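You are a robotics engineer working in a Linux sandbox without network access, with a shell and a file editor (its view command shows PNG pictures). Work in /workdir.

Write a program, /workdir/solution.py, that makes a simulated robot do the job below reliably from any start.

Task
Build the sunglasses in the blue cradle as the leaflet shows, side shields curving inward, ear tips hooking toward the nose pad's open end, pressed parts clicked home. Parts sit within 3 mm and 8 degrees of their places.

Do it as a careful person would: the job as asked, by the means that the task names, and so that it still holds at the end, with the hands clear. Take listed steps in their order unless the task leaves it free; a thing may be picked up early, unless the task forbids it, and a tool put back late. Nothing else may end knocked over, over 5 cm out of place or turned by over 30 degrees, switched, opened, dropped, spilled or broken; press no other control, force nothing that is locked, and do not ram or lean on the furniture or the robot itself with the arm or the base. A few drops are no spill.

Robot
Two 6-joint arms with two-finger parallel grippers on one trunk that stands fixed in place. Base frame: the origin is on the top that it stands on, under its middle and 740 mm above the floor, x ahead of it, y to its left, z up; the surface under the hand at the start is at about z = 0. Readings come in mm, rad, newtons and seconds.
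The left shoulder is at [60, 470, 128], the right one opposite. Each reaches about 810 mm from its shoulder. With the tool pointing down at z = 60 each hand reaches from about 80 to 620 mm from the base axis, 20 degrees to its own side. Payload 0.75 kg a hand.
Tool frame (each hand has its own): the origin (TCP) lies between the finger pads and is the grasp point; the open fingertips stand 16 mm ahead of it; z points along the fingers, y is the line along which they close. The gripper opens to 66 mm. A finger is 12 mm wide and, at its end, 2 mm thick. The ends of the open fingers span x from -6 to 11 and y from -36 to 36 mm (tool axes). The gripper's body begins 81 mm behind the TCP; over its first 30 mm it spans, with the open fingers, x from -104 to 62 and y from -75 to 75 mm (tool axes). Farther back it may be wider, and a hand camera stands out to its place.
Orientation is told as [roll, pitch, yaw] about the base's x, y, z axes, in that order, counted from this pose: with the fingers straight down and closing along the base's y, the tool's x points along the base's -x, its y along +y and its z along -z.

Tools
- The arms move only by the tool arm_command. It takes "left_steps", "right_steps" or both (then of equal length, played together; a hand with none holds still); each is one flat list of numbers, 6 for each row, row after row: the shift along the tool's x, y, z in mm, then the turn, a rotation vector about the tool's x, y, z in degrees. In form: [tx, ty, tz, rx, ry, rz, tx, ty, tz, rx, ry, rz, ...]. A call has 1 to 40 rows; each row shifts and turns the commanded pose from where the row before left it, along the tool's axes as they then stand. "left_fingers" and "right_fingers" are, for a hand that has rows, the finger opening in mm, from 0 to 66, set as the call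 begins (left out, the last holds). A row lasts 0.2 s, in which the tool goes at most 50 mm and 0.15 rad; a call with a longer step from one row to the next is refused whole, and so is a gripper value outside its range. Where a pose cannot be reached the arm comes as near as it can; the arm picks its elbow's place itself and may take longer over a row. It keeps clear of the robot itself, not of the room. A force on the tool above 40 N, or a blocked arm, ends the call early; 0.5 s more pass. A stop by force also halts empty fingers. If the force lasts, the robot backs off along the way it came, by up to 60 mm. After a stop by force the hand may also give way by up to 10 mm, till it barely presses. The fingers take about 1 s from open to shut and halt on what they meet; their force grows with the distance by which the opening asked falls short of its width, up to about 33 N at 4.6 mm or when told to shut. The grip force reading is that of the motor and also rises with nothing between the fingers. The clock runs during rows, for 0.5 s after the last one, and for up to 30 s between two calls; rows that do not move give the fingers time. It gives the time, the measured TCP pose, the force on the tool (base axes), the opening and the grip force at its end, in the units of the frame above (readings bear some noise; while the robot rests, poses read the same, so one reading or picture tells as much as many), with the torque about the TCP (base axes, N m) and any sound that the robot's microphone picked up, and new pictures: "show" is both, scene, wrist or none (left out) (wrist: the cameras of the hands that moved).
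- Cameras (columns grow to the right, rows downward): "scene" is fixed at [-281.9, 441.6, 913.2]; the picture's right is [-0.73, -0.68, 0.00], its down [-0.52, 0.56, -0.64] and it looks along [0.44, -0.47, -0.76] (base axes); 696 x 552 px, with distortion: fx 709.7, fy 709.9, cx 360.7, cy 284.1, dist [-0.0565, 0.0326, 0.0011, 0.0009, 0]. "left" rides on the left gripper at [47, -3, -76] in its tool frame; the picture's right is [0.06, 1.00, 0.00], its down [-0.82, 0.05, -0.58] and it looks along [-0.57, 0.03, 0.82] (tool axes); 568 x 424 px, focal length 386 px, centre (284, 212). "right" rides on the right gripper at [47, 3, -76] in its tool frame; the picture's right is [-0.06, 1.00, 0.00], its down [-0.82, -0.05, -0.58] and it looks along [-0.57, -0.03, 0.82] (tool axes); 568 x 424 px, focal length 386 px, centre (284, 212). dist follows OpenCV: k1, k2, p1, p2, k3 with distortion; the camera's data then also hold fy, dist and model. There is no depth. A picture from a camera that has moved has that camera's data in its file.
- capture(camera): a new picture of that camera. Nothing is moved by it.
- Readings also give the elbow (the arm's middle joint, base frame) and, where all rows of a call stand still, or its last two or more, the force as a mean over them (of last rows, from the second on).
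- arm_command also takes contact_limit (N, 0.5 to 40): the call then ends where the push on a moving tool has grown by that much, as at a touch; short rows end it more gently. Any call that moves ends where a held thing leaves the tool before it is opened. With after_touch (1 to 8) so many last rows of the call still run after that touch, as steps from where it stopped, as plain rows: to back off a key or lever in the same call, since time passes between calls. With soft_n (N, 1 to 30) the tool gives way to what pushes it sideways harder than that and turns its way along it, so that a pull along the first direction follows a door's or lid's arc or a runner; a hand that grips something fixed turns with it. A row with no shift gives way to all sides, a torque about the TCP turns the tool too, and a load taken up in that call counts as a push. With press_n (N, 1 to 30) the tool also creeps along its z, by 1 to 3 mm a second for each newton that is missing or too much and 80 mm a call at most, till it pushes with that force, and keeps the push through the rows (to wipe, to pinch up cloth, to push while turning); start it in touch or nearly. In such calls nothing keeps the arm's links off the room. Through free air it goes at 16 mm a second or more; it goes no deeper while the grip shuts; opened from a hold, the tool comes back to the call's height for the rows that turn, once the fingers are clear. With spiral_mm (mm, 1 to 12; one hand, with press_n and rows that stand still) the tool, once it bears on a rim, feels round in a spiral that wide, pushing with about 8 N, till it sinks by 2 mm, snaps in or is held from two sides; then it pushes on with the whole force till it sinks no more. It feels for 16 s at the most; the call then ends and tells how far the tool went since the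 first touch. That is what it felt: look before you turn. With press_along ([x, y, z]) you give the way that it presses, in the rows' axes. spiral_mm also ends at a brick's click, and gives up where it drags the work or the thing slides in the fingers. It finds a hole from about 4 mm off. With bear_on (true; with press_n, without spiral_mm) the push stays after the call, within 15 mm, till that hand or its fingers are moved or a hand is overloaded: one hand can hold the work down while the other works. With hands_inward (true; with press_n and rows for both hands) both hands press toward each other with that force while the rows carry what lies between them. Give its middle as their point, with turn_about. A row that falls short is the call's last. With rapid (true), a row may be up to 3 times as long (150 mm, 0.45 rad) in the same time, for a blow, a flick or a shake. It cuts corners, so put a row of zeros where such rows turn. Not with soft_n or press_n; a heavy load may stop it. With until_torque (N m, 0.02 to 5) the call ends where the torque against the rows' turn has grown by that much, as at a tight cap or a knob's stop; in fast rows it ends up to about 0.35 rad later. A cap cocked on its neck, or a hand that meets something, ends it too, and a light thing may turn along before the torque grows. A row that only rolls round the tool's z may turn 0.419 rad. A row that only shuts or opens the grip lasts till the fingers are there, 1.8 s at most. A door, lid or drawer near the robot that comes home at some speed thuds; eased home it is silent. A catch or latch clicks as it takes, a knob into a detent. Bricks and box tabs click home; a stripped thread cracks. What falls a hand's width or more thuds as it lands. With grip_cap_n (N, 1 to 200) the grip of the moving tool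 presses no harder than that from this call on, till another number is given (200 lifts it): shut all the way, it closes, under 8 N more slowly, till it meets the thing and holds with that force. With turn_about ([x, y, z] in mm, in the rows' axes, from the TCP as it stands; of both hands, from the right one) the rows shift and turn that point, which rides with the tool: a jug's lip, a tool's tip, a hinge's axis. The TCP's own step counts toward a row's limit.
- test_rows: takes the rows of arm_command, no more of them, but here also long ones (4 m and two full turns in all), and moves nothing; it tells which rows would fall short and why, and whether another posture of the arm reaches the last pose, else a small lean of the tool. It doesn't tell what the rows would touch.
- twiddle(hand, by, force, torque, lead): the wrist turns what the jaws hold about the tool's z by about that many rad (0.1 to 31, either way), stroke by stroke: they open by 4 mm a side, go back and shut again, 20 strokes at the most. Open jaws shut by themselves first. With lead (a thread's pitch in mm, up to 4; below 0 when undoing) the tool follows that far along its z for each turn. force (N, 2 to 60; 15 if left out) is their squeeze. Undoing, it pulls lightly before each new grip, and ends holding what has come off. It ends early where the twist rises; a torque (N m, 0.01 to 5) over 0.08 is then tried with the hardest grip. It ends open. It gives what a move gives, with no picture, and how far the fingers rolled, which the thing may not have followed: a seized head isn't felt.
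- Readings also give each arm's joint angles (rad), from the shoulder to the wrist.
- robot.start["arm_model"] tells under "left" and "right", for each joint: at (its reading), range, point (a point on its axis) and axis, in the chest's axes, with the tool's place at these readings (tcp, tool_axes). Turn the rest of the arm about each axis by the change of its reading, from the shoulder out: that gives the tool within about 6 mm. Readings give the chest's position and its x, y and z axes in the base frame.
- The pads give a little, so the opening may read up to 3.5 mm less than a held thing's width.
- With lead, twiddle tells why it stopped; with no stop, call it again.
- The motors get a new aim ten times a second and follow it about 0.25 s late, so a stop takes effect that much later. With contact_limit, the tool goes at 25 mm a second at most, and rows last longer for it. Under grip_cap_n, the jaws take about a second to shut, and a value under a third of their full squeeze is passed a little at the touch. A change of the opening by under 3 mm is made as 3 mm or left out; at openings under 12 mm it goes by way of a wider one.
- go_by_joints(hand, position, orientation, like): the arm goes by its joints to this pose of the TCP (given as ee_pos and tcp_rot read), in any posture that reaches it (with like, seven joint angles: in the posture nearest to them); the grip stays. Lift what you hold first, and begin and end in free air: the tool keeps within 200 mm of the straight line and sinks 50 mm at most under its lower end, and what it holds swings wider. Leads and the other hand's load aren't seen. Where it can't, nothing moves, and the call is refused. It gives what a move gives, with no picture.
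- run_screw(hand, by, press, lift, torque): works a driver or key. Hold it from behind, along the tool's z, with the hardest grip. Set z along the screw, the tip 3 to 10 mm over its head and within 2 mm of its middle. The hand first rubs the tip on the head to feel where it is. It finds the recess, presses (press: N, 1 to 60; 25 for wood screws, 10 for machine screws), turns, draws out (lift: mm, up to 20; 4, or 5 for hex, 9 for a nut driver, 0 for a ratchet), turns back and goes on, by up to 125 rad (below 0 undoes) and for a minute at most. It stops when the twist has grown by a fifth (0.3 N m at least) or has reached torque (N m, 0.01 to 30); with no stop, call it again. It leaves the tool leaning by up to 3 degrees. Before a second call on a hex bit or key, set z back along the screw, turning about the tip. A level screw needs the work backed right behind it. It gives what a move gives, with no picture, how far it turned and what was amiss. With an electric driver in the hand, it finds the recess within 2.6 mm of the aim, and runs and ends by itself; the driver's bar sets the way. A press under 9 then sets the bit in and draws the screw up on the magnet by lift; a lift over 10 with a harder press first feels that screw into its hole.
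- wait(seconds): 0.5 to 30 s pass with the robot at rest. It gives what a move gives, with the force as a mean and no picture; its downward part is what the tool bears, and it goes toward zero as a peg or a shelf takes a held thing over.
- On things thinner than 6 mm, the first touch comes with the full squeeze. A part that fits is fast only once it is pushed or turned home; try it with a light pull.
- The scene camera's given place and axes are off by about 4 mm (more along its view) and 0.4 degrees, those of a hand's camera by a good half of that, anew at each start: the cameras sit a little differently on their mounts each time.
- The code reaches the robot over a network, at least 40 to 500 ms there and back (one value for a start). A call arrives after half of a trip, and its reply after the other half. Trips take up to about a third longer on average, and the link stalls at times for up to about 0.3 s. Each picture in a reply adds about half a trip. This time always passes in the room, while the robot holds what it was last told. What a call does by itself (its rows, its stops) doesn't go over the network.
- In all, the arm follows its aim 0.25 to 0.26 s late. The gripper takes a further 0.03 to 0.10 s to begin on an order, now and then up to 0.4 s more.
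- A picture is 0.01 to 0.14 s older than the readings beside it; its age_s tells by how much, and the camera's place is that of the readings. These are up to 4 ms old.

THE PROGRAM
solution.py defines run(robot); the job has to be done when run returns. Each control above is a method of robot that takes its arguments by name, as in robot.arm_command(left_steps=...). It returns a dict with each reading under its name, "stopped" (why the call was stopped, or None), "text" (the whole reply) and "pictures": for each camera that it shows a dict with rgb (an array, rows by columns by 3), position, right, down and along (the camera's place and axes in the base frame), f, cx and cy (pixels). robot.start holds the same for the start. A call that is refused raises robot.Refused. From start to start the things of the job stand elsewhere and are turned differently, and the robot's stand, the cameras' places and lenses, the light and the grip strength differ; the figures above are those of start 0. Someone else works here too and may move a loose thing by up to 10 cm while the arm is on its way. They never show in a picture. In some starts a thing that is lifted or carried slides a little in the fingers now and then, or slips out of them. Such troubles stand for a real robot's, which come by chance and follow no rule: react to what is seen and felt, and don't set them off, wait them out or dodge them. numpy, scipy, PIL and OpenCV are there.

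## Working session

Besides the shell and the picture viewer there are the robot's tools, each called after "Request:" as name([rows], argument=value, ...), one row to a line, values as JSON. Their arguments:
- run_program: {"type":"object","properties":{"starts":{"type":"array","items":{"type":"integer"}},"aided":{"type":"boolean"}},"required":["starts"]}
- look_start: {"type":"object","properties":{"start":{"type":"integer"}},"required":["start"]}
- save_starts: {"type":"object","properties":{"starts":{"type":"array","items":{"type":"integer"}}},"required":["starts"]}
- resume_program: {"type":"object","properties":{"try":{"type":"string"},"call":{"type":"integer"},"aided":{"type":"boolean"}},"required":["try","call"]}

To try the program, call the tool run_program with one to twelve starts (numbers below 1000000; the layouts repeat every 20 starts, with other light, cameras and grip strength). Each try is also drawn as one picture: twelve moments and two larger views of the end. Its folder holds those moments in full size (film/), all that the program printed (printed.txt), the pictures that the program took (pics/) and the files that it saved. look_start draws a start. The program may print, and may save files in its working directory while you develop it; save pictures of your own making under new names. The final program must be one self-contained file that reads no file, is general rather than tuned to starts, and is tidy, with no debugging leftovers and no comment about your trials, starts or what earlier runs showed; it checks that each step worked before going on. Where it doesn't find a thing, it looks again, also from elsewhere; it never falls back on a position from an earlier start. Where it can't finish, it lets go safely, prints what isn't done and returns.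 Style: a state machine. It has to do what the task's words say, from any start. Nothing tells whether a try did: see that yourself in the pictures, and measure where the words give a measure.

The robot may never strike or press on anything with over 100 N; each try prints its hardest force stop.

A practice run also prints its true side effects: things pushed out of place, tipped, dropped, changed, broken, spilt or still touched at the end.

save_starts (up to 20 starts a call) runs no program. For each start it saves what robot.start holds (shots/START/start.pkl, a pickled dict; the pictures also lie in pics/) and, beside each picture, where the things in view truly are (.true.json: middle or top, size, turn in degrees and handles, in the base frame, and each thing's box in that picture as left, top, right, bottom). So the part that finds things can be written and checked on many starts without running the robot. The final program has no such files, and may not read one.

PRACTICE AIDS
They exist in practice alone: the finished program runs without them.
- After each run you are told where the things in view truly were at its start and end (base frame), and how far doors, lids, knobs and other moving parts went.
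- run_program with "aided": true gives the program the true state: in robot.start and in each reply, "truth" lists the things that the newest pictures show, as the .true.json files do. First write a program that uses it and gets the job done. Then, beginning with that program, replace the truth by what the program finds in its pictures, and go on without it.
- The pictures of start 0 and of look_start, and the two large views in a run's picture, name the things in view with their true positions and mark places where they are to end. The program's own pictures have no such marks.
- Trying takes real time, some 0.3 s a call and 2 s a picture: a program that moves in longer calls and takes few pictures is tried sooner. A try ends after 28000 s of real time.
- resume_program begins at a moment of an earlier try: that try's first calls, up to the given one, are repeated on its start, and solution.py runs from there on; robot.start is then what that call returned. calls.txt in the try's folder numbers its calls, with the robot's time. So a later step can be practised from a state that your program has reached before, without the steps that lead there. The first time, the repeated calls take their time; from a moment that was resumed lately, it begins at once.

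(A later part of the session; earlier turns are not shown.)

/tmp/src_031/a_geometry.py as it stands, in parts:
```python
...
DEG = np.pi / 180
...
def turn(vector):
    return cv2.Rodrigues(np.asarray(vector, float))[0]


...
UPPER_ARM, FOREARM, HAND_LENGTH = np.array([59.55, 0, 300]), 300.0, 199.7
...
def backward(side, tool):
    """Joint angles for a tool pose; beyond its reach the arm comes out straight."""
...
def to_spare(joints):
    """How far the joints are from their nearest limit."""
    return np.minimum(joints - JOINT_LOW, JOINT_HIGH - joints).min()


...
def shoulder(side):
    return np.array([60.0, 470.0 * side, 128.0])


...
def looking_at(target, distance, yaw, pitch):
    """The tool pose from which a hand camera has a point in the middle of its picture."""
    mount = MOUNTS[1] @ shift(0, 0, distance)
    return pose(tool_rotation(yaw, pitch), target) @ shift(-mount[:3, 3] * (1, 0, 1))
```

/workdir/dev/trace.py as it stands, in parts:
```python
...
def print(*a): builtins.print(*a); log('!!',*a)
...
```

View /tmp/m.jpg

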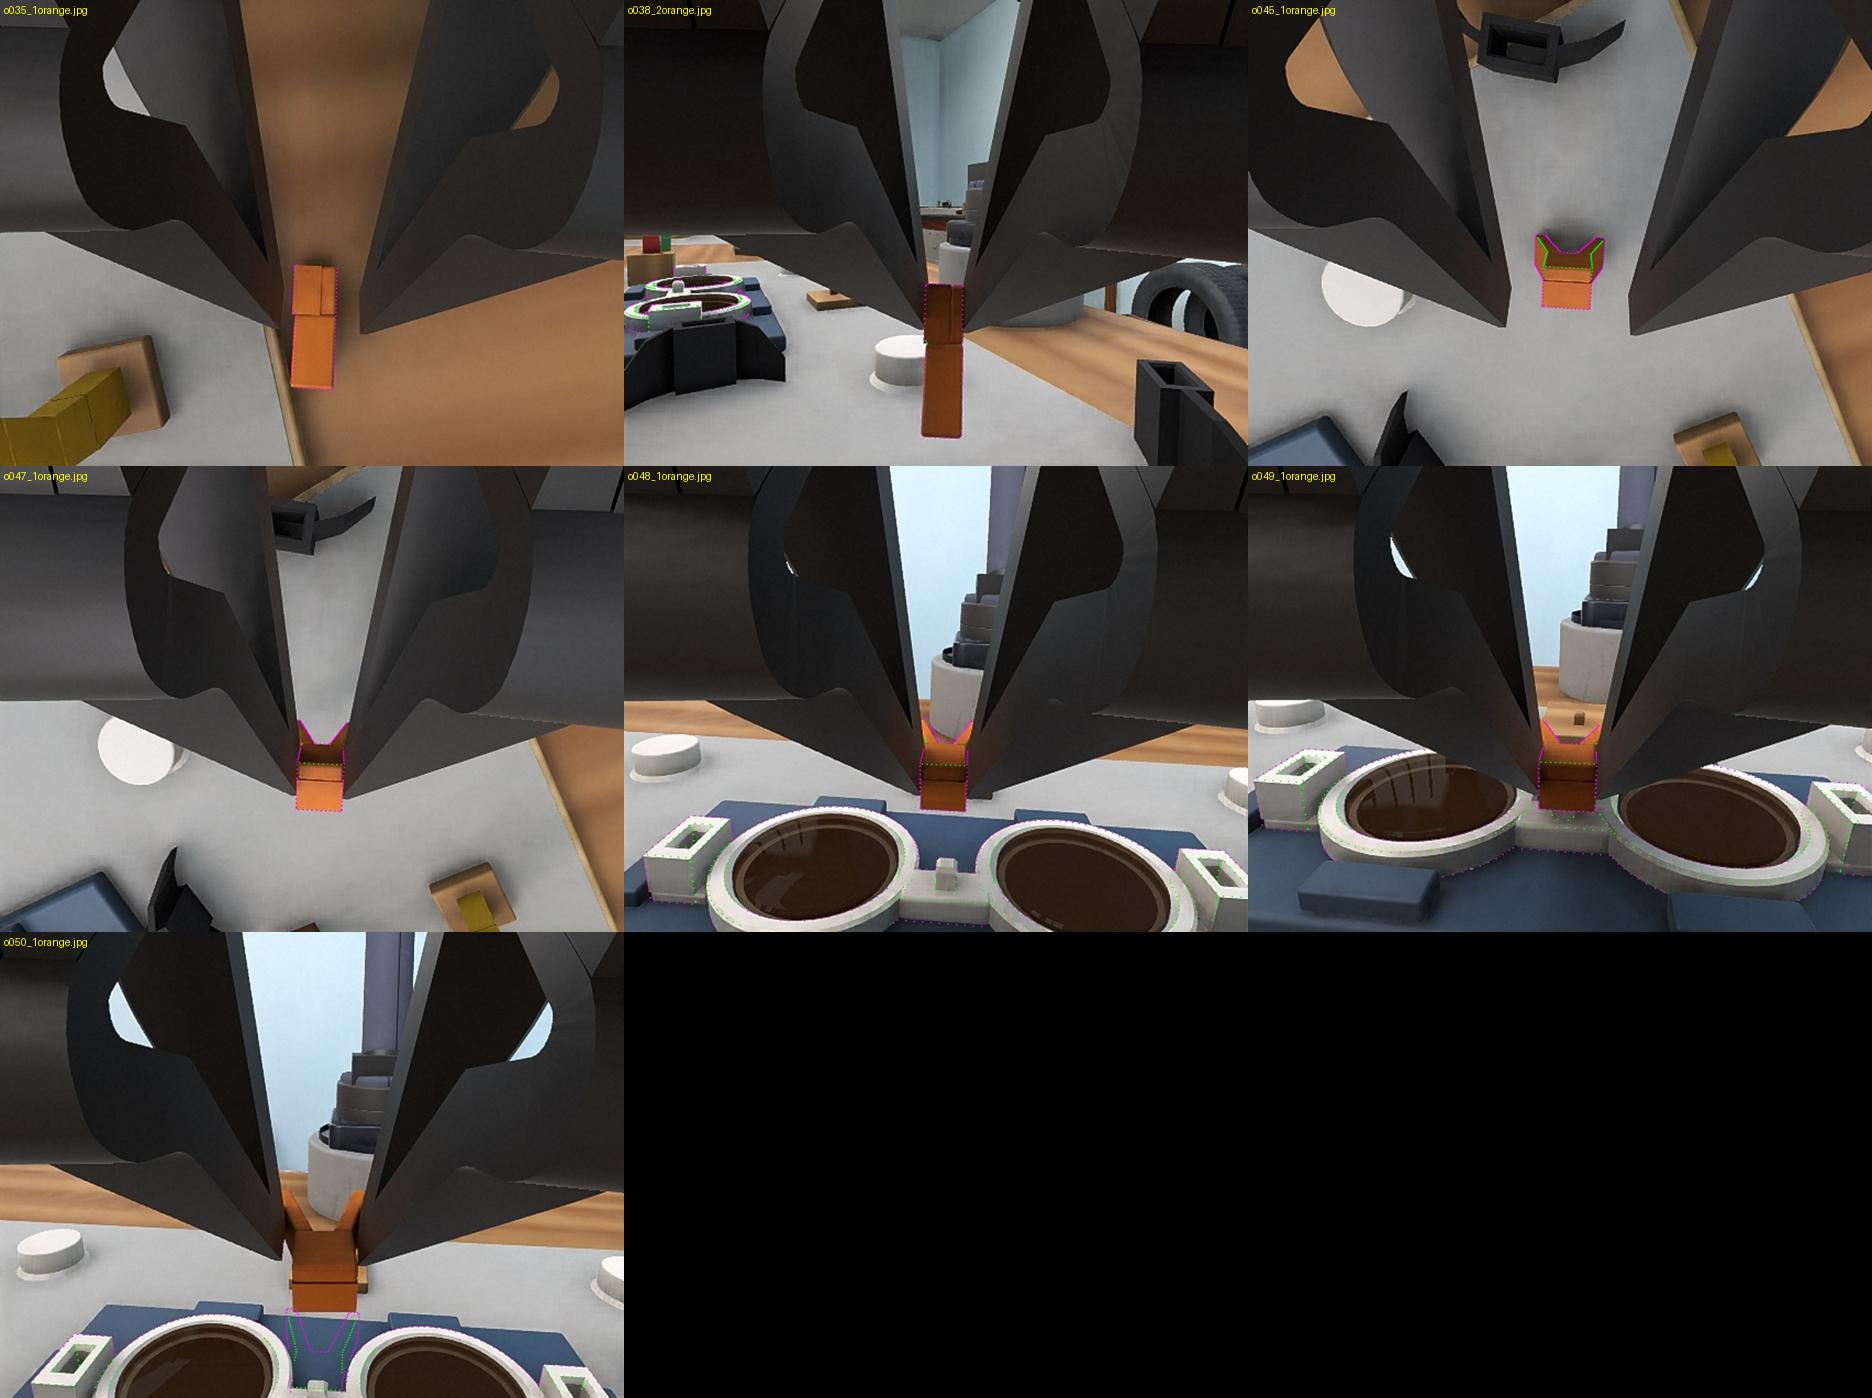

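View /workdir/runs/032_start39/film.png

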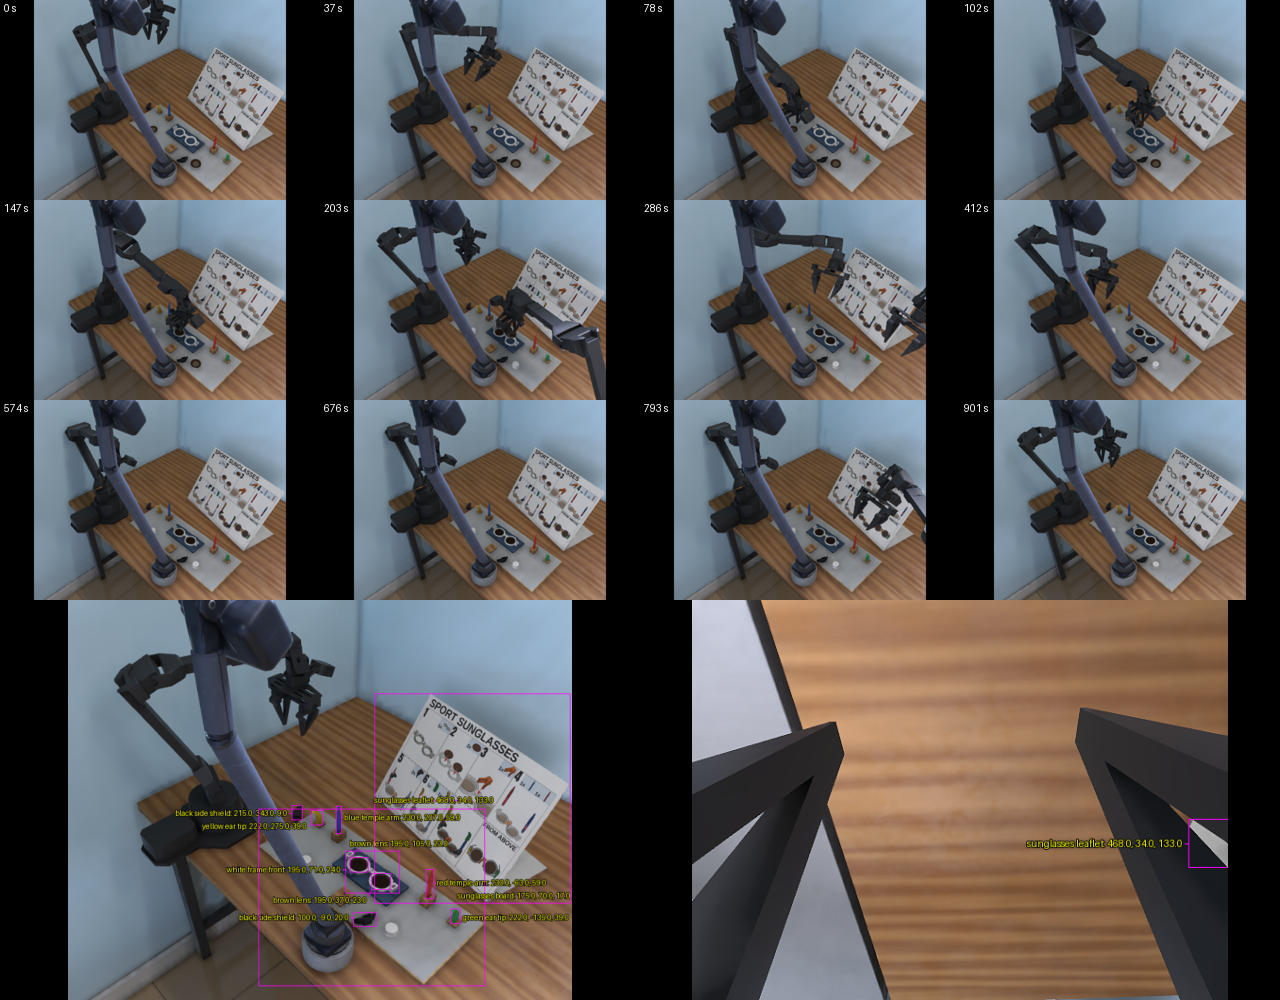

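```bash
cd /workdir; cat > /tmp/e.py <<'E'
exec(open('/workdir/dev/lib.py').read())
for name,point in (('39',(99,329,9)),('26',(60,252,12)),('34',(135,220,15)),('22',(90,270,20)),('27',(69,293,12)),('27b',(153,273,20)),('25',(262,220,20))):
    point=np.array(point,float); radial=np.arctan2(*(point-shoulder(1))[1::-1]); print(name)
    for az,pitch in ((60,12),(-35,0),(125,0),(-110,0)):
        for d in (230,280,340):
            t=looking_at(point,d,radial+az*DEG,pitch*DEG); q=backward(1,t)
            if to_spare(q)>0.04:
                U=turn(q[0]*Z)@turn(q[1]*Y)
                print('  ',az,d,t[:3,3].round(),'q',q,'corner',(shoulder(1)+U@[0,0,300]).round(),'elbow',(shoulder(1)+U@UPPER_ARM).round()); break
E
python3 /tmp/e.py; for s in 22 27 25 39; do echo $s; grep -E 'travel left|leant' runs/032_start$s/log.txt | sed -n 6,13p | cut -c1-100; done; grep -l leant runs/03*/log.txt; ls shots | tr '\n' ' '
```

```text
39
   60 230 [ 41. 344. 136.] q [-1.42 -0.73  2.5  -0.19  1.46 -1.13] corner [ 29. 668. 351.] elbow [ 36. 624. 391.]
   -35 230 [127. 409. 121.] q [-0.74 -0.94  2.62  0.    1.46  1.18] corner [-120.  633.  305.] elbow [-94. 609. 353.]
   125 230 [ 45. 264. 121.] q [-1.64 -0.44  2.37  0.    1.22 -2.52] corner [ 69. 598. 399.] elbow [ 65. 544. 425.]
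   -110 230 [184. 322. 121.] q [-0.87 -0.5   2.41  0.    1.23  2.35] corner [-32. 579. 392.] elbow [  2. 539. 420.]
26
   60 230 [  8. 282. 139.] q [-1.65 -0.45  2.32 -0.19  1.36 -1.07] corner [ 70. 600. 398.] elbow [ 66. 547. 424.]
   -35 230 [109. 322. 124.] q [-1.25 -0.65  2.49  0.    1.3   0.93] corner [  4. 641. 368.] elbow [ 19. 596. 403.]
   125 230 [-10. 203. 124.] q [-1.83 -0.21  2.15  0.    1.19 -2.44] corner [ 76. 530. 422.] elbow [ 61. 473. 434.]
   -110 230 [140. 223. 124.] q [-1.26 -0.26  2.21  0.    1.2   2.23] corner [ 36. 543. 418.] elbow [ 54. 489. 433.]
34
   60 230 [ 77. 234. 142.] q [-1.34 -0.3   2.19 -0.19  1.35 -1.06] corner [ 40. 557. 414.] elbow [ 53. 501. 432.]
   -35 230 [162. 301. 127.] q [-1.03 -0.48  2.38  0.    1.25  0.86] corner [-12. 590. 393.] elbow [ 15. 545. 421.]
   125 230 [ 82. 153. 127.] q [-1.5  -0.08  2.01  0.    1.21 -2.4 ] corner [ 58. 493. 427.] elbow [ 63. 434. 432.]
   -110 230 [220. 215. 127.] q [-1.01 -0.13  2.06  0.    1.21  2.19] corner [ 39. 503. 426.] elbow [ 71. 453. 433.]
22
   60 230 [ 34. 292. 147.] q [-1.5  -0.52  2.34 -0.19  1.41 -1.09] corner [ 50. 618. 389.] elbow [ 54. 566. 418.]
   -35 230 [128. 346. 132.] q [-1.07 -0.72  2.5   0.    1.36  0.96] corner [-35. 643. 354.] elbow [-13. 604. 393.]
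   125 230 [ 28. 212. 132.] q [-1.69 -0.27  2.18  0.    1.23 -2.45] corner [ 70. 549. 417.] elbow [ 63. 492. 433.]
   -110 230 [173. 253. 132.] q [-1.09 -0.32  2.23  0.    1.23  2.25] corner [ 16. 554. 413.] elbow [ 42. 504. 431.]
27
   60 230 [ 16. 320. 139.] q [-1.61 -0.61  2.43 -0.19  1.41 -1.1 ] corner [ 67. 641. 375.] elbow [ 65. 592. 409.]
   -35 230 [114. 365. 124.] q [-1.1  -0.81  2.56  0.    1.39  1.04] corner [-40. 664. 334.] elbow [-21. 627. 377.]
   125 230 [  2. 241. 124.] q [-1.82 -0.34  2.28  0.    1.21 -2.48] corner [ 85. 567. 411.] elbow [ 71. 512. 431.]
   -110 230 [150. 268. 124.] q [-1.15 -0.39  2.32  0.    1.22  2.29] corner [ 13. 575. 405.] elbow [ 36. 525. 428.]
27b
   60 230 [ 93. 278. 147.] q [-1.21 -0.46  2.3  -0.19  1.39 -1.08] corner [ 13. 594. 397.] elbow [ 32. 544. 423.]
   -35 230 [167. 357. 132.] q [-0.81 -0.65  2.46  0.    1.33  0.93] corner [-66. 603. 366.] elbow [-33. 568. 402.]
   125 230 [111. 199. 132.] q [-1.38 -0.22  2.14  0.    1.22 -2.44] corner [ 48. 534. 421.] elbow [ 59. 476. 434.]
   -110 230 [238. 281. 132.] q [-0.82 -0.27  2.19  0.    1.23  2.23] corner [  5. 528. 417.] elbow [ 44. 487. 433.]
25
   60 230 [203. 211. 147.] q [-0.94 -0.11  1.99 -0.19  1.37 -1.05] corner [ 41. 496. 426.] elbow [ 76. 448. 433.]
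   -35 230 [256. 305. 132.] q [-0.7  -0.28  2.2   0.    1.23  0.8 ] corner [ -4. 524. 416.] elbow [ 40. 487. 433.]
   125 230 [239. 138. 132.] q [-1.08  0.1   1.77  0.    1.27 -2.37] corner [ 75. 443. 426.] elbow [103. 391. 420.]
   -110 230 [342. 248. 132.] q [-0.67  0.05  1.84  0.    1.25  2.14] corner [ 72. 461. 428.] elbow [118. 424. 425.]
22
 travel left to [34. 293. 143.] err [-0.9 -0.4 1.8]
 travel left to [156. 404. 218.] err [2.1 -2.1 0.2]
 travel left to [260. 400. 230.] err [1.7 -0.6 4.5]
 travel left to [117. 196. 80.] err [0.2 -3.9 1.5]
 travel left to [192. 100. 92.] err [1.3 -4.8 8.1]
 travel left to [193. 100. 83.] err [2.2 -5.4 7. ]
 travel left to [260. 400. 230.] err [0.1 0.2 0.3]
 travel left to [227. -68. 163.] err [4.9 -1.7 13.2]
27
 travel left to [-7. 333. 185.] err [-0.7 -1.1 1.4]
 travel left to [146. 417. 214.] err [1.6 -0.8 2.3]
 travel left to [260. 400. 230.] err [2. -0.7 5. ]
 travel left to [86. 284. 145.] err [0.3 -2.2 3.2]
 travel left to [174. 423. 220.] err [2.4 -0.3 3. ]
 travel left to [260. 400. 230.] err [1.2 -0.3 4.9]
 travel left to [115. 197. 80.] err [1.6 -3.4 4.3]
 travel left to [191. 102. 92.] err [1.5 -4. 7.1]
25
 travel left to [201. 214. 144.] err [1. -4. 4.3]
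 travel left to [254. 308. 129.] err [1.1 -0.9 4.1]
 travel left to [260. 400. 230.] err [1.1 -0.9 4. ]
 travel left to [121. 97. 80.] err [0.3 -3.9 6.2]
 travel left to [196. 3. 92.] err [0.7 -3.9 9.8]
 travel left to [196. 3. 83.] err [-1.4 -2.7 7.5]
 travel left to [260. 400. 230.] err [0.6 -1.4 3.5]
39
 reply ['the left upper arm leant on something, up to 18 N']
 travel left to [-1. 354. 237.] err [-2.5 1.2 1.8]
 reply ['the left upper arm leant on something, up to 18 N', 'hardest press of base, trunk or arm so
 travel left to [260. 400. 230.] err [0.8 -0.4 3.5]
 travel left to [117. 196. 80.] err [0.6 -2.9 3.8]
 travel left to [192. 102. 92.] err [1.3 -4.4 6.4]
 travel left to [192. 102. 83.] err [1. -0.2 9. ]
 travel left to [260. 400. 230.] err [1.4 0.4 2.4]
runs/032_start26/log.txt
runs/032_start34/log.txt
runs/032_start39/log.txt
0 1 10 11 12 13 14 15 16 17 18 19 2 3 4 5 6 7 8 9 
```

```bash
cd /workdir && wc -l src/*.py && cat mk.sh && cat src/a_geometry.py && cat src/d_arm.py
```

```text
   424 src/a_geometry.py
   339 src/b_vision.py
   309 src/c_fit.py
   157 src/d_arm.py
   375 src/e_plan.py
   382 src/f_job.py
  1986 total
cd /workdir; cat src/[a-f]_*.py dev/trace.py $1 > solution.py; python3 -m py_compile solution.py
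"""Builds the sunglasses in the blue cradle.

Every thing is a small set of convex solids. The hand cameras track the edges of these
solids, which calibrates the arms and locates board, frame and parts. A state machine
then takes each part of the leaflet through find, pick, carry, fit and check.
Lengths are in mm and angles in rad; poses are 4 x 4 matrices.
"""
import contextlib
import functools
import itertools
from dataclasses import dataclass

import cv2
import numpy as np
from scipy.spatial import ConvexHull

X, Y, Z = np.eye(3)
IDENTITY = np.eye(4)
DEG = np.pi / 180


# ---------------------------------------------------------------- poses

def pose(rotation=None, position=(0, 0, 0)):
    m = np.eye(4)
    m[:3, 3] = position
    if rotation is not None:
        m[:3, :3] = rotation
    return m


def shift(*position):
    return pose(position=np.ravel(position))


def turn(vector):
    return cv2.Rodrigues(np.asarray(vector, float))[0]


def turn_vector(rotation):
    return cv2.Rodrigues(np.ascontiguousarray(rotation))[0].ravel()


def turn_between(a, b):
    """The smallest rotation that takes direction a to direction b."""
    axis = np.cross(a, b)
    if np.linalg.norm(axis) < 1e-6:
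        axis = np.cross(a, X if abs(a[0]) < 0.9 else Y)
    return turn(unit(axis) * angle(a, b))


def inverse(m):
    return pose(m[:3, :3].T, -m[:3, :3].T @ m[:3, 3])


def apply(m, points):
    return np.asarray(points, float) @ m[:3, :3].T + m[:3, 3]


def from_twist(v):
    return pose(turn(v[3:]), v[:3])


def to_twist(m):
    return np.r_[m[:3, 3], turn_vector(m[:3, :3])]


def turned_about(point, vector):
    return shift(point) @ pose(turn(vector)) @ shift(-np.asarray(point, float))


def blend(a, b, share):
    return a @ from_twist(share * to_twist(inverse(a) @ b))


def unit(v):
    return np.asarray(v, float) / np.linalg.norm(v)


def angle(a, b):
    return np.arccos(np.clip(unit(a) @ unit(b), -1, 1))


def size(v):
    return float(np.linalg.norm(v))


def beyond(v, slack):
    """The part of a vector that is longer than a slack."""
    return v * (1 - slack / max(size(v), slack))


# ---------------------------------------------------------------- shapes

COLOURS = dict(
    white=(225, 222, 220), cradle=(60, 85, 125), mat=(170, 170, 172), wood=(175, 125, 75),
    table=(160, 105, 62), black=(30, 30, 32), robot=(48, 48, 52), red=(205, 55, 55),
    blue=(45, 85, 175), green=(60, 160, 80), yellow=(190, 160, 35), orange=(200, 95, 30),
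    brown=(75, 48, 30), rim=(215, 180, 135))
MATERIALS = list(COLOURS)
PALETTE = np.array(list(COLOURS.values()), float)


def rectangle(x0, x1, y0, y1, z):
    return np.array([[x0, y0, z], [x1, y0, z], [x1, y1, z], [x0, y1, z]], float)


def centred(half_x, half_y, z, x=0, y=0):
    return rectangle(x - half_x, x + half_x, y - half_y, y + half_y, z)


def upright(x, y0, y1, z0, z1):
    return np.array([[x, y0, z0], [x, y1, z0], [x, y1, z1], [x, y0, z1]], float)


def loft(first, second, material, edges='fsj'):
    """A convex solid between two outlines; edges names those that show: of the first
    outline, of the second, and those that join the two."""
    return np.vstack([first, second]), material, edges


def box(x0, x1, y0, y1, z0, z1, material, edges='fsj'):
    return loft(rectangle(x0, x1, y0, y1, z0), rectangle(x0, x1, y0, y1, z1), material, edges)


def tube(outer0, outer1, inner0, inner1, material):
    def wall(outer, inner, k):
        return np.array([outer[k], outer[k - 1], inner[k - 1], inner[k]])
    return [loft(wall(outer0, inner0, k), wall(outer1, inner1, k), material) for k in range(4)]


def ring(y, profile, material, count=28):
    r, z = np.array(profile, float).T
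    cuts = [np.c_[r * np.cos(a), y + r * np.sin(a), z] for a in np.linspace(0, 2 * np.pi, count + 1)]
    return [loft(a, b, material, 'j') for a, b in zip(cuts, cuts[1:])]


def disc(x, y, radius, z0, z1, material, edges='fs', count=40):
    a = np.arange(count) * 2 * np.pi / count
    rims = [np.c_[x + radius * np.cos(a), y + radius * np.sin(a), np.full(count, z)] for z in (z0, z1)]
    return loft(*rims, material, edges)


def faces(points):
    """The planes of a convex hull, as rows of outward normal and offset."""
    return np.unique(ConvexHull(points).equations.round(5), axis=0)


def distinct(directions):
    """The three axes, and those of the directions that differ from all before them."""
    kept = np.eye(3)
    for direction in directions:
        if np.abs(kept @ direction).max() < np.cos(0.15):
            kept = np.vstack([kept, direction])
    return kept


class Shape:
    """Convex solids, with their face planes and with samples along their visible edges."""

    def __init__(self, solids, spacing=1.5):
        self.solids, self.corners = solids, [corners for corners, _, _ in solids]
        self.materials = [MATERIALS.index(material) for _, material, _ in solids]
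        self.material, self.vertices = solids[0][1], np.vstack(self.corners)
        self.centres = np.array([c.mean(0) for c in self.corners])
        self.radii = np.array([np.linalg.norm(c - c.mean(0), axis=1).max() for c in self.corners])
        self.planes = [faces(c) for c in self.corners]
        self.starts = np.cumsum([0] + [len(c) for c in self.corners[:-1]])
        self.middle = (self.vertices.min(0) + self.vertices.max(0)) / 2
        self.radius = np.linalg.norm(self.vertices - self.middle, axis=1).max()
        samples = [np.zeros((0, 6))]
        for corners, _, edges in solids:
            n = len(corners) // 2
            pairs = dict(f=[(k, (k + 1) % n) for k in range(n)],
                         s=[(n + k, n + (k + 1) % n) for k in range(n)],
                         j=[(k, n + k) for k in range(n)])
            for i, j in itertools.chain(*(pairs[kind] for kind in edges)):
                run = corners[j] - corners[i]
                if size(run) > 0.8:
                    count = int(np.clip(round(size(run) / spacing), 1, 120))
                    shares = (np.arange(count)[:, None] + 0.5) / count
                    samples.append(np.c_[corners[i] + shares * run, np.tile(unit(run), (count, 1))])
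        self.points, self.tangents = np.hsplit(np.vstack(samples), 2)

    def weight(self):
        """The centre of gravity."""
        return np.average(self.centres, axis=0, weights=[ConvexHull(c).volume for c in self.corners])

    def resting_faces(self):
        """The outward normals of the sides on which the shape lies without tipping."""
        planes, stable = faces(self.vertices), []
        for normal, offset in zip(planes[:, :3], planes[:, 3]):
            height = -(normal @ self.weight + offset)
            slant = np.sqrt(np.maximum(1 - (planes[:, :3] @ normal) ** 2, 0))
            others = slant > 0.03
            inside = -(planes[others, :3] @ (self.weight + height * normal) + planes[others, 3]) / slant[others]
            if inside.min() > 0.15 * height and all(angle(normal, known) > 0.2 for known in stable):
                stable.append(normal)
        return stable

    def falls_back(self, face, down):
        """Whether the shape, let go with this direction down, surely settles on that face."""
        tipped = turn_vector(turn_between(face, down))
        tipped *= 1 + 10 * DEG / max(size(tipped), 1e-6)
        heights = [((self.vertices - self.weight) @ turn(share * tipped) @ face).max() for share in (0, 0.5, 0.9, 1)]
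        return bool((np.diff(heights) >= 0).all())

    def axes(self):
        """The directions of its faces."""
        return distinct(np.vstack(self.planes)[:, :3])

    def runs(self):
        """The directions of the edges that join the outlines of its first solids."""
        return distinct([unit(run) for c in self.corners[:2] for run in c[len(c) // 2:] - c[:len(c) // 2]])

    def squashed(self, middle, axis, share):
        """The shape with only this share of its width along an axis."""
        return Shape([(c - (1 - share) * np.outer((c - middle) @ axis, axis), *rest) for c, *rest in self.solids], 1.0)

    def spans(self, placed, axes):
        """Where each solid begins and ends along each axis."""
        along = apply(placed, self.vertices) @ axes.T
        return np.minimum.reduceat(along, self.starts), np.maximum.reduceat(along, self.starts)


def gap_between(movers, scene, enough=30.0):
    """A lower bound on the distance between two lists of (shape, pose); below 0 where they overlap."""
    for (first, here), (second, there) in itertools.product(movers, scene):
        if size(apply(here, first.middle) - apply(there, second.middle)) - first.radius - second.radius < enough:
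            crossed = np.cross((first.runs @ here[:3, :3].T)[:, None], there[:3, :3].T).reshape(-1, 3)
            axes = np.vstack([first.axes @ here[:3, :3].T, second.axes @ there[:3, :3].T,
                              crossed / np.maximum(np.linalg.norm(crossed, axis=1, keepdims=True), 1e-3)])
            (low, high), (other_low, other_high) = first.spans(here, axes), second.spans(there, axes)
            enough = min(enough, np.maximum(low[:, None] - other_high, other_low - high[:, None]).max(2).min())
    return enough


def bottom(shape, placed):
    return apply(placed, shape.vertices)[:, 2].min()


def lying(shape, face, yaw, middle, floor):
    """The pose of a shape that lies on one of its sides."""
    placed = pose(turn(yaw * Z) @ turn_between(face, -Z), middle) @ shift(-shape.middle)
    return shift(0, 0, floor - bottom(shape, placed)) @ placed


# The board's and the frame's origin is on the table, under the middle of the frame.
BOARD_TOP = 9.0
BOARD_X, BOARD_Y = (-120, 80), (-250, 250)
RIM_Y, SOCKET_X, SOCKET_Y, STUD_X = 34.0, 4.0, 66.0, 7.5
HOLDER_X, HOLDER_Y, PEG_Y, PEDESTAL_X, PEDESTAL_Y = 35.0, 135.0, 205.0, -75.0, 130.0


def holder_solids():
    """What stands on the board's mat: the cradle and the holders of the parts."""
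    solids = [box(-37.3, 37.3, -82.3, 82.3, BOARD_TOP, 17, 'cradle'),
              box(-108, -64.2, -17, 17, BOARD_TOP, 14.3, 'wood'),
              box(-80, -76, -2, 2, 14.3, 19.5, 'wood', '')]
    for s in (-1, 1):
        solids += [box(u * 27.2, u * 35, s * 22, s * 46, 17, 21, 'cradle', '') for u in (-1, 1)]
        solids += [box(-8, 16, s * 72.7, s * 80, 17, 21, 'cradle', ''),
                   disc(PEDESTAL_X, s * PEDESTAL_Y, 13, BOARD_TOP, 21, 'mat', '', 12),
                   loft(*(centred(11.8, 11.8, z, HOLDER_X, s * PEG_Y) for z in (BOARD_TOP, 14.7)), 'wood'),
                   loft(*(centred(2.8, 1.3, z, HOLDER_X, s * PEG_Y) for z in (14.7, 25)), 'wood', '')]
        solids += tube(*(centred(a, b, z, HOLDER_X, s * HOLDER_Y)
                         for a, b in ((15, 11), (7.7, 4.1)) for z in (BOARD_TOP, 33)), 'wood')
    return solids


def board_shape():
    return Shape([box(*BOARD_X, *BOARD_Y, 0, 7.9, 'wood', ''), box(*BOARD_X, *BOARD_Y, 7.9, 8, 'rim', 's'),
                  box(-115, 75, -245, 245, 8, BOARD_TOP, 'mat', ''), *holder_solids()], 2.5)


def frame_shape():
    solids = [box(2, 13, -12, 12, 17, 23.3, 'white'),
              loft(centred(2.4, 2.4, 23.3, STUD_X), centred(2.4, 2.4, 27.2, STUD_X), 'white'),
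              loft(centred(2.4, 2.4, 27.2, STUD_X), centred(1.8, 1.8, 29.7, STUD_X), 'white', 's')]
    for s in (-1, 1):
        def cut(a, b, z):
            return centred(a, b, z, SOCKET_X, s * 66.15)
        solids += ring(s * RIM_Y, [(18.75, 17), (21.45, 17), (21.45, 20.3), (18.75, 20.3)], 'white')
        solids += ring(s * RIM_Y, [(21.45, 17), (26.5, 17), (26.5, 23.5), (22.8, 23.5), (21.45, 21.2)], 'white')
        solids += tube(cut(9.05, 5.7, 17), cut(9.05, 5.7, 28.2), cut(4.2, 2.25, 17), cut(4.2, 2.25, 28.2), 'white')
        solids += tube(cut(9.05, 5.7, 28.2), cut(9.05, 5.7, 30), cut(4.2, 2.25, 28.2), cut(5.2, 3.2, 30), 'white')
        solids += [box(-4, 12, s * 56, s * 61, 17, 21, 'white', '')]
    return Shape(solids, 2.0)


# A part's origin is the middle of its lower end, and its axes are those of its place.
def lens_shape():
    return Shape([disc(0, 0, 21, 0, 4, 'brown')])


def nose_shape():
    solids = tube(*(centred(half, half, z) for half in (6.05, 2.9) for z in (0, 7)), 'orange')
    solids += [loft(centred(6.05, 6.05, 7), centred(6.05, 6.05, 11), 'orange')]
    solids += [loft(upright(-6, s * 2.2, s * 6, 1.1, 11), upright(-23.4, s * 8, s * 11, 1.1, 11), 'orange', 'sj')
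               for s in (-1, 1)]
    return Shape(solids, 1.0)


def temple_shape(colour):
    return Shape([loft(centred(4, 2, 0), centred(4, 2, 10), colour),
                  loft(centred(5.8, 2.25, 10), centred(5.8, 2.25, 76.5), colour),
                  loft(centred(5.8, 2.25, 76.5), centred(4.1, 1.65, 85.5), colour, 'sj'),
                  loft(centred(3.05, 1.4, 85.5), centred(3.05, 1.4, 100), colour, 'j'),
                  loft(centred(3.05, 1.4, 100), centred(2.4, 1.0, 101), colour, 's')])


def shield_shape():
    solids = tube(*(centred(a, b, z) for a, b in ((9.25, 5.55), (6.9, 3.35)) for z in (0, 22)), 'black')
    for s in (-1, 1):
        root, bend, end = (upright(s * 9.25, -1.45, 1.45, 0, 21.9), upright(s * 17, 2, 4.9, 0, 18.85),
                           upright(s * 24.5, 9.5, 12.3, 0, 8.8))
        solids += [loft(root, bend, 'black', 'j'), loft(bend, end, 'black', 'sj')]
    return Shape(solids)


def tip_shape(colour):
    cuts = [centred(6.45, 4.5, 0), centred(6.45, 4.5, 15), rectangle(-6.7, 4.7, -3.9, 3.9, 26),
            rectangle(-12.5, -1.8, -3.3, 3.3, 37), rectangle(-23, -15.3, -2.7, 2.7, 48)]
    return Shape([loft(a, b, colour) for a, b in zip(cuts, cuts[1:])])


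FINGERTIP = np.array([3.4, 0, 15.7])        # middle of the line between the tips, tool frame


def finger_shape(side):
    def cut(back, thickness):
        return rectangle(-1.55 - 0.355 * back, 8.4 + 0.21 * back, side * (0.098 * back - 0.1),
                         side * thickness, FINGERTIP[2] - back)
    a = np.arange(8) * np.pi / 4
    bulge = [np.c_[21 + 10 * np.cos(a), np.full(8, side * y), 10 * np.sin(a) - 53] for y in (6.5, 27)]
    return Shape([loft(cut(0, 1.55), cut(35, 15.7), 'robot', 'fj'), loft(cut(35, 15.7), cut(55, 26), 'robot', ''),
                  loft(cut(55, 26), cut(76, 28), 'robot', ''), loft(*bulge, 'robot', ''),
                  box(-18, 24, side * 7, side * 28, -82, -58, 'robot', '')], 1.0)


BOARD, HOLDERS, FRAME = board_shape(), Shape(holder_solids()), frame_shape()
TABLE = Shape([box(-150, 800, -700, 700, -30, 0, 'table', '')])
LEAFLET = Shape([loft(centred(96, 210, 0), centred(1, 210, 265, x=38), 'white')], 6.0)
STANDS = Shape([disc(0, 0, 54, 0, 62, 'robot', '', 12), disc(0, 0, 29, 62, 700, 'robot', '', 12),
                *(disc(60, y, radius, 0, top, 'robot', '', 16)
                  for y in (-470, 470) for radius, top in ((114, 18), (76, 170)))])
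FINGERS = {side: finger_shape(side) for side in (-1, 1)}
GRIPPER = Shape([box(-22, 24, -75, 75, -108, -81, 'robot'), box(-48, 26, -28, 28, -215, -108, 'robot'),
                 box(24, 62, -12, 12, -94, -66, 'robot'), box(-106, -48, -24, 24, -152, -102, 'robot')], 8.0)
LINK = Shape([box(-28, 28, -28, 28, -300, 20, 'robot', '')])


def fingers_at(tool, gap):
    return [(FINGERS[side], tool @ shift(0, side * gap / 2, 0)) for side in (-1, 1)]


# ---------------------------------------------------------------- arm geometry

UPPER_ARM, FOREARM, HAND_LENGTH = np.array([59.55, 0, 300]), 300.0, 199.7
JOINT_LOW = np.array([-2.9, -1.0, 0.33, -2.9, 0.25, -2.9])
JOINT_HIGH = np.array([2.9, 1.17, 2.9, 2.9, 2.15, 2.9])
JOINT_FRICTION = np.array([0.0015, 0.008, 0.005, 0.002, 0.003, 0.001])    # rad that a joint trails
JOINT_STIFFNESS = 1000 * np.array([340, 340, 340, 100, 100, 100])       # N mm / rad
TOOL_DOWN = np.diag([-1.0, 1.0, -1.0])


def tool_rotation(yaw, pitch=0.0):
    return turn(yaw * Z) @ turn(pitch * Y) @ TOOL_DOWN


def forward(side, q):
    """Tool pose from joint angles; side is 1 for the left arm and -1 for the right."""
    upper = turn(q[0] * Z) @ turn(q[1] * Y)
    fore = upper @ turn(q[2] * Y)
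    tool = fore @ turn(q[3] * Z) @ turn(q[4] * Y) @ turn(q[5] * Z)
    return pose(tool, shoulder(side) + upper @ UPPER_ARM + FOREARM * fore[:, 2] + HAND_LENGTH * tool[:, 2])


def backward(side, tool):
    """Joint angles for a tool pose; beyond its reach the arm comes out straight."""
    wrist = tool[:3, 3] - HAND_LENGTH * tool[:3, 2] - shoulder(side)
    upper, lean = size(UPPER_ARM), np.arctan2(UPPER_ARM[0], UPPER_ARM[2])
    bend = np.arccos(np.clip((wrist @ wrist - upper ** 2 - FOREARM ** 2) / (2 * upper * FOREARM), -1, 1))
    waist = np.arctan2(wrist[1], wrist[0])
    lift = (np.arctan2(size(wrist[:2]), wrist[2]) - lean
            - np.arctan2(FOREARM * np.sin(bend), upper + FOREARM * np.cos(bend)))
    m = (turn(waist * Z) @ turn((lift + bend + lean) * Y)).T @ tool[:3, :3]
    return np.array([waist, lift, bend + lean, np.arctan2(m[1, 2], m[0, 2]),
                     np.arccos(np.clip(m[2, 2], -1, 1)), np.arctan2(m[2, 1], -m[2, 0])])


def to_spare(joints):
    """How far the joints are from their nearest limit."""
    return np.minimum(joints - JOINT_LOW, JOINT_HIGH - joints).min()


def hand_at(side, tool):
    """The gripper's body and the forearm."""
    q = backward(side, tool)
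    wrist = pose(turn(q[0] * Z) @ turn((q[1] + q[2]) * Y), apply(tool, -HAND_LENGTH * Z))
    return [(GRIPPER, tool), (LINK, wrist)]


def shoulder(side):
    return np.array([60.0, 470.0 * side, 128.0])


def camera_mount(side):
    along = unit([-0.5742, 0.0343 * side, 0.818])
    down = unit(np.cross(along, [0.06 * side, 1, 0]))
    return pose(np.c_[np.cross(down, along), down, along], (47.15, -2.75 * side, -76.35))


MOUNTS = {side: camera_mount(side) for side in (-1, 1)}


def looking_at(target, distance, yaw, pitch):
    """The tool pose from which a hand camera has a point in the middle of its picture."""
    mount = MOUNTS[1] @ shift(0, 0, distance)
    return pose(tool_rotation(yaw, pitch), target) @ shift(-mount[:3, 3] * (1, 0, 1))


# ---------------------------------------------------------------- arms

TOUCH = 9.0         # N: a load that counts as having met something


class Trouble(Exception):
    """A step did not work; the state machine recovers and tries again."""


class Arm:
    """One arm: its readings, the pose last commanded, and moves to true poses."""

    def __init__(self, robot, name, calibration):
        self.robot, self.name, self.calibration = robot, name, calibration
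        self.side = 1 if name == 'left' else -1
        self.clicks, self.opening, self.adrift, self.seated = 0, None, True, False
        self.take(robot.start)
        self.aim = self.reading

    def take(self, reply):
        roll, pitch, yaw = reply[self.name + '_tcp_rot']
        rotation = turn(yaw * Z) @ turn(pitch * Y) @ turn(roll * X) @ TOOL_DOWN
        self.reading = pose(rotation, reply[self.name + '_ee_pos'])
        self.gap = reply[self.name + '_finger_gap']
        self.force = np.array(reply[self.name + '_force'], float)
        heard = [line for line in reply['text'].splitlines() if line.startswith('heard')]
        self.clicks += any('snap' in line or 'click' in line for line in heard)
        self.reply = reply

    def tool(self):
        return self.calibration.tool(self.side, self.reading)

    def error(self, tool, point=FINGERTIP):
        return apply(tool, point) - apply(self.tool(), point)

    def call(self, control, **arguments):
        try:
            self.take(getattr(self.robot, control)(**arguments))
        except self.robot.Refused as refusal:
            raise Trouble(f'a move was refused: {refusal}') from refusal
        if self.reply['stopped'] or 'as far as the arm can' in self.reply['text']:
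            self.aim, self.adrift = self.reading, True
            raise Trouble(f'a move ended early: {self.reply["stopped"] or "out of reach"}')

    def anchor(self):
        """Rows count from the commanded pose, which is only roughly known at the start and after
        a stop. In free air, a move to where it is thought to be sets it exactly."""
        m = self.aim[:3, :3] @ TOOL_DOWN
        angles = np.arctan2(m[2, 1], m[2, 2]), -np.arcsin(m[2, 0]), np.arctan2(m[1, 0], m[0, 0])
        with contextlib.suppress(self.robot.Refused):
            self.take(self.robot.go_by_joints(hand=self.name, position=self.aim[:3, 3].tolist(),
                                              orientation=np.array(angles).tolist(),
                                              like=np.array(self.reply[self.name + '_joint angles']).tolist()))
            self.adrift = bool(self.reply['stopped'])

    def send(self, aims, **options):
        """Plays one row for each commanded pose. What rounding takes from a row is added to the next."""
        for first in range(0, len(aims), 40):
            rows, aim = [], self.aim
            for wanted in aims[first:first + 40]:
                move = to_twist(inverse(aim) @ wanted)
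                shifted, turned = move[:3].round(1), (move[3:] / DEG).round(2)
                rows += [*shifted.tolist(), *turned.tolist()]
                aim = aim @ pose(turn(turned * DEG), shifted)
            self.call('arm_command', **{self.name + '_steps': rows}, **options)
            self.aim = aim

    def go(self, aim):
        """Commands a pose, along a straight line."""
        move = to_twist(inverse(self.aim) @ aim)
        count = int(max(size(move[:3]) / 6, size(move[3:]) / 0.05)) + 1
        self.send([blend(self.aim, aim, (k + 1) / count) for k in range(count)])

    def follow(self, postures):
        """Goes by the joints through the postures, with a short rest at each."""
        joints, aims = backward(self.side, self.aim), []
        for posture in postures:
            posture = posture + JOINT_FRICTION * np.tanh((posture - joints) / 0.02)
            aims += between(self.side, joints, posture) + [forward(self.side, posture)]
            joints = posture
        self.send(aims)

    def grip(self, opening, squeeze=200):
        if opening != self.opening:
            rows = 3 + int(abs(self.gap - opening) / 14) + 4 * (opening == 0)
            self.opening = opening
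            self.send([self.aim] * rows, grip_cap_n=squeeze, **{self.name + '_fingers': float(opening)})

    def picture(self):
        self.send([self.aim], show='wrist')
        return Picture(self.reply['pictures'][self.name], self.side, self.reading, self.gap)

    def righted(self, aim, tool, point):
        """A commanded pose, turned about a point of the tool by what the true pose lacks."""
        missing = turn_vector(tool[:3, :3] @ self.tool()[:3, :3].T)
        gain = np.interp(size(missing), [0.4 * DEG, 1.5 * DEG], [0, 0.9])
        return turned_about(apply(aim, point), gain * missing) @ aim

    def reach(self, tool, point=FINGERTIP):
        """One straight move that takes out what is missing to a true pose."""
        self.go(shift(self.error(tool, point)) @ self.righted(self.aim, tool, point))

    def sinking(self, point):
        """How far a point of the tool sinks for each rad of each joint."""
        joints = backward(self.side, self.reading)
        heights = [apply(forward(self.side, joints + step), point)[2] for step in 1e-4 * np.eye(6)]
        return (apply(self.reading, point)[2] - np.array(heights)) / 1e-4

    def lower(self, tool, point=FINGERTIP, way=-Z, stride=12.0, near=0.5, press=TOUCH, within=0.0):
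        """Brings a point of the tool down near its true place, in steps that all go one way, since the
        joints stick when they turn back. Ends early at a click or at a touch; within so many mm of
        the place it first presses. Takes the load off again, and gives the distance that is left.

        The joints are springs. Against a stop they are bent in the one way that pushes straight
        down, or the hand would drift sideways by millimetres and take the work along."""
        free, blocked, moving, clicks = self.aim, 0.0, True, self.clicks
        for _ in range(120):
            error, sinking = self.error(tool, point), self.sinking(point)
            stiffness, ahead = 1 / (sinking @ (sinking / JOINT_STIFFNESS)), error @ way
            load, pressing = blocked * stiffness, ahead < within
            if ahead < near or self.clicks > clicks or load > (press if pressing else TOUCH) or self.force[2] > 36:
                break
            pushing = load > (1 if pressing else 4)
            step = min(4 / stiffness, 3.0) if pushing else np.clip(0.6 * ahead, 1.0 + 0.5 * near, stride)
            if not pushing:
                aside = beyond(error - ahead * way, 0.15 if moving else 0.7)
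                free = shift(0.8 * aside) @ (self.righted(free, tool, point) if stride > 3 and moving else free)
            wanted = blocked + step * pushing
            free = shift((step - wanted + blocked) * way) @ free
            self.go(forward(self.side, backward(self.side, free) + wanted * stiffness * sinking / JOINT_STIFFNESS))
            made = ahead - self.error(tool, point) @ way
            moving = made > 0.4 * step or self.force[2] < 6
            blocked = max(blocked + step - made, 0.0) * (self.force[2] >= 6) * (0.75 if made > 0.7 * step else 1)
            free = shift((wanted - blocked) * way) @ free
        if blocked > 0.5:
            self.go(free)
        return self.error(tool, point) @ way

    def rise(self, height):
        """Goes straight up, in small steps at first."""
        top = shift(0, 0, height) @ self.tool()
        turned = self.calibration.joints(self.side, top) - backward(self.side, self.reading)
        self.go(forward(self.side, backward(self.side, self.aim) + 2 * JOINT_FRICTION * np.tanh(turned / 0.01)))
        for _ in range(30):
            error = self.error(top)
            if error[2] < 4:
                break
            self.go(shift(*(0.7 * error[:2]), min(error[2] + 2, 4 + 0.8 * abs(height - error[2]), 17)) @ self.aim)


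def between(side, start, end):
    """Tool poses a row apart, on the straight way between two postures."""
    move = to_twist(inverse(forward(side, start)) @ forward(side, end))
    count = int(max(size(move[:3]) / 28, np.abs(end - start).max() / 0.09, size(move[3:]) / 0.1)) + 1
    return [forward(side, start + (end - start) * (k + 1) / count) for k in range(count)]
```

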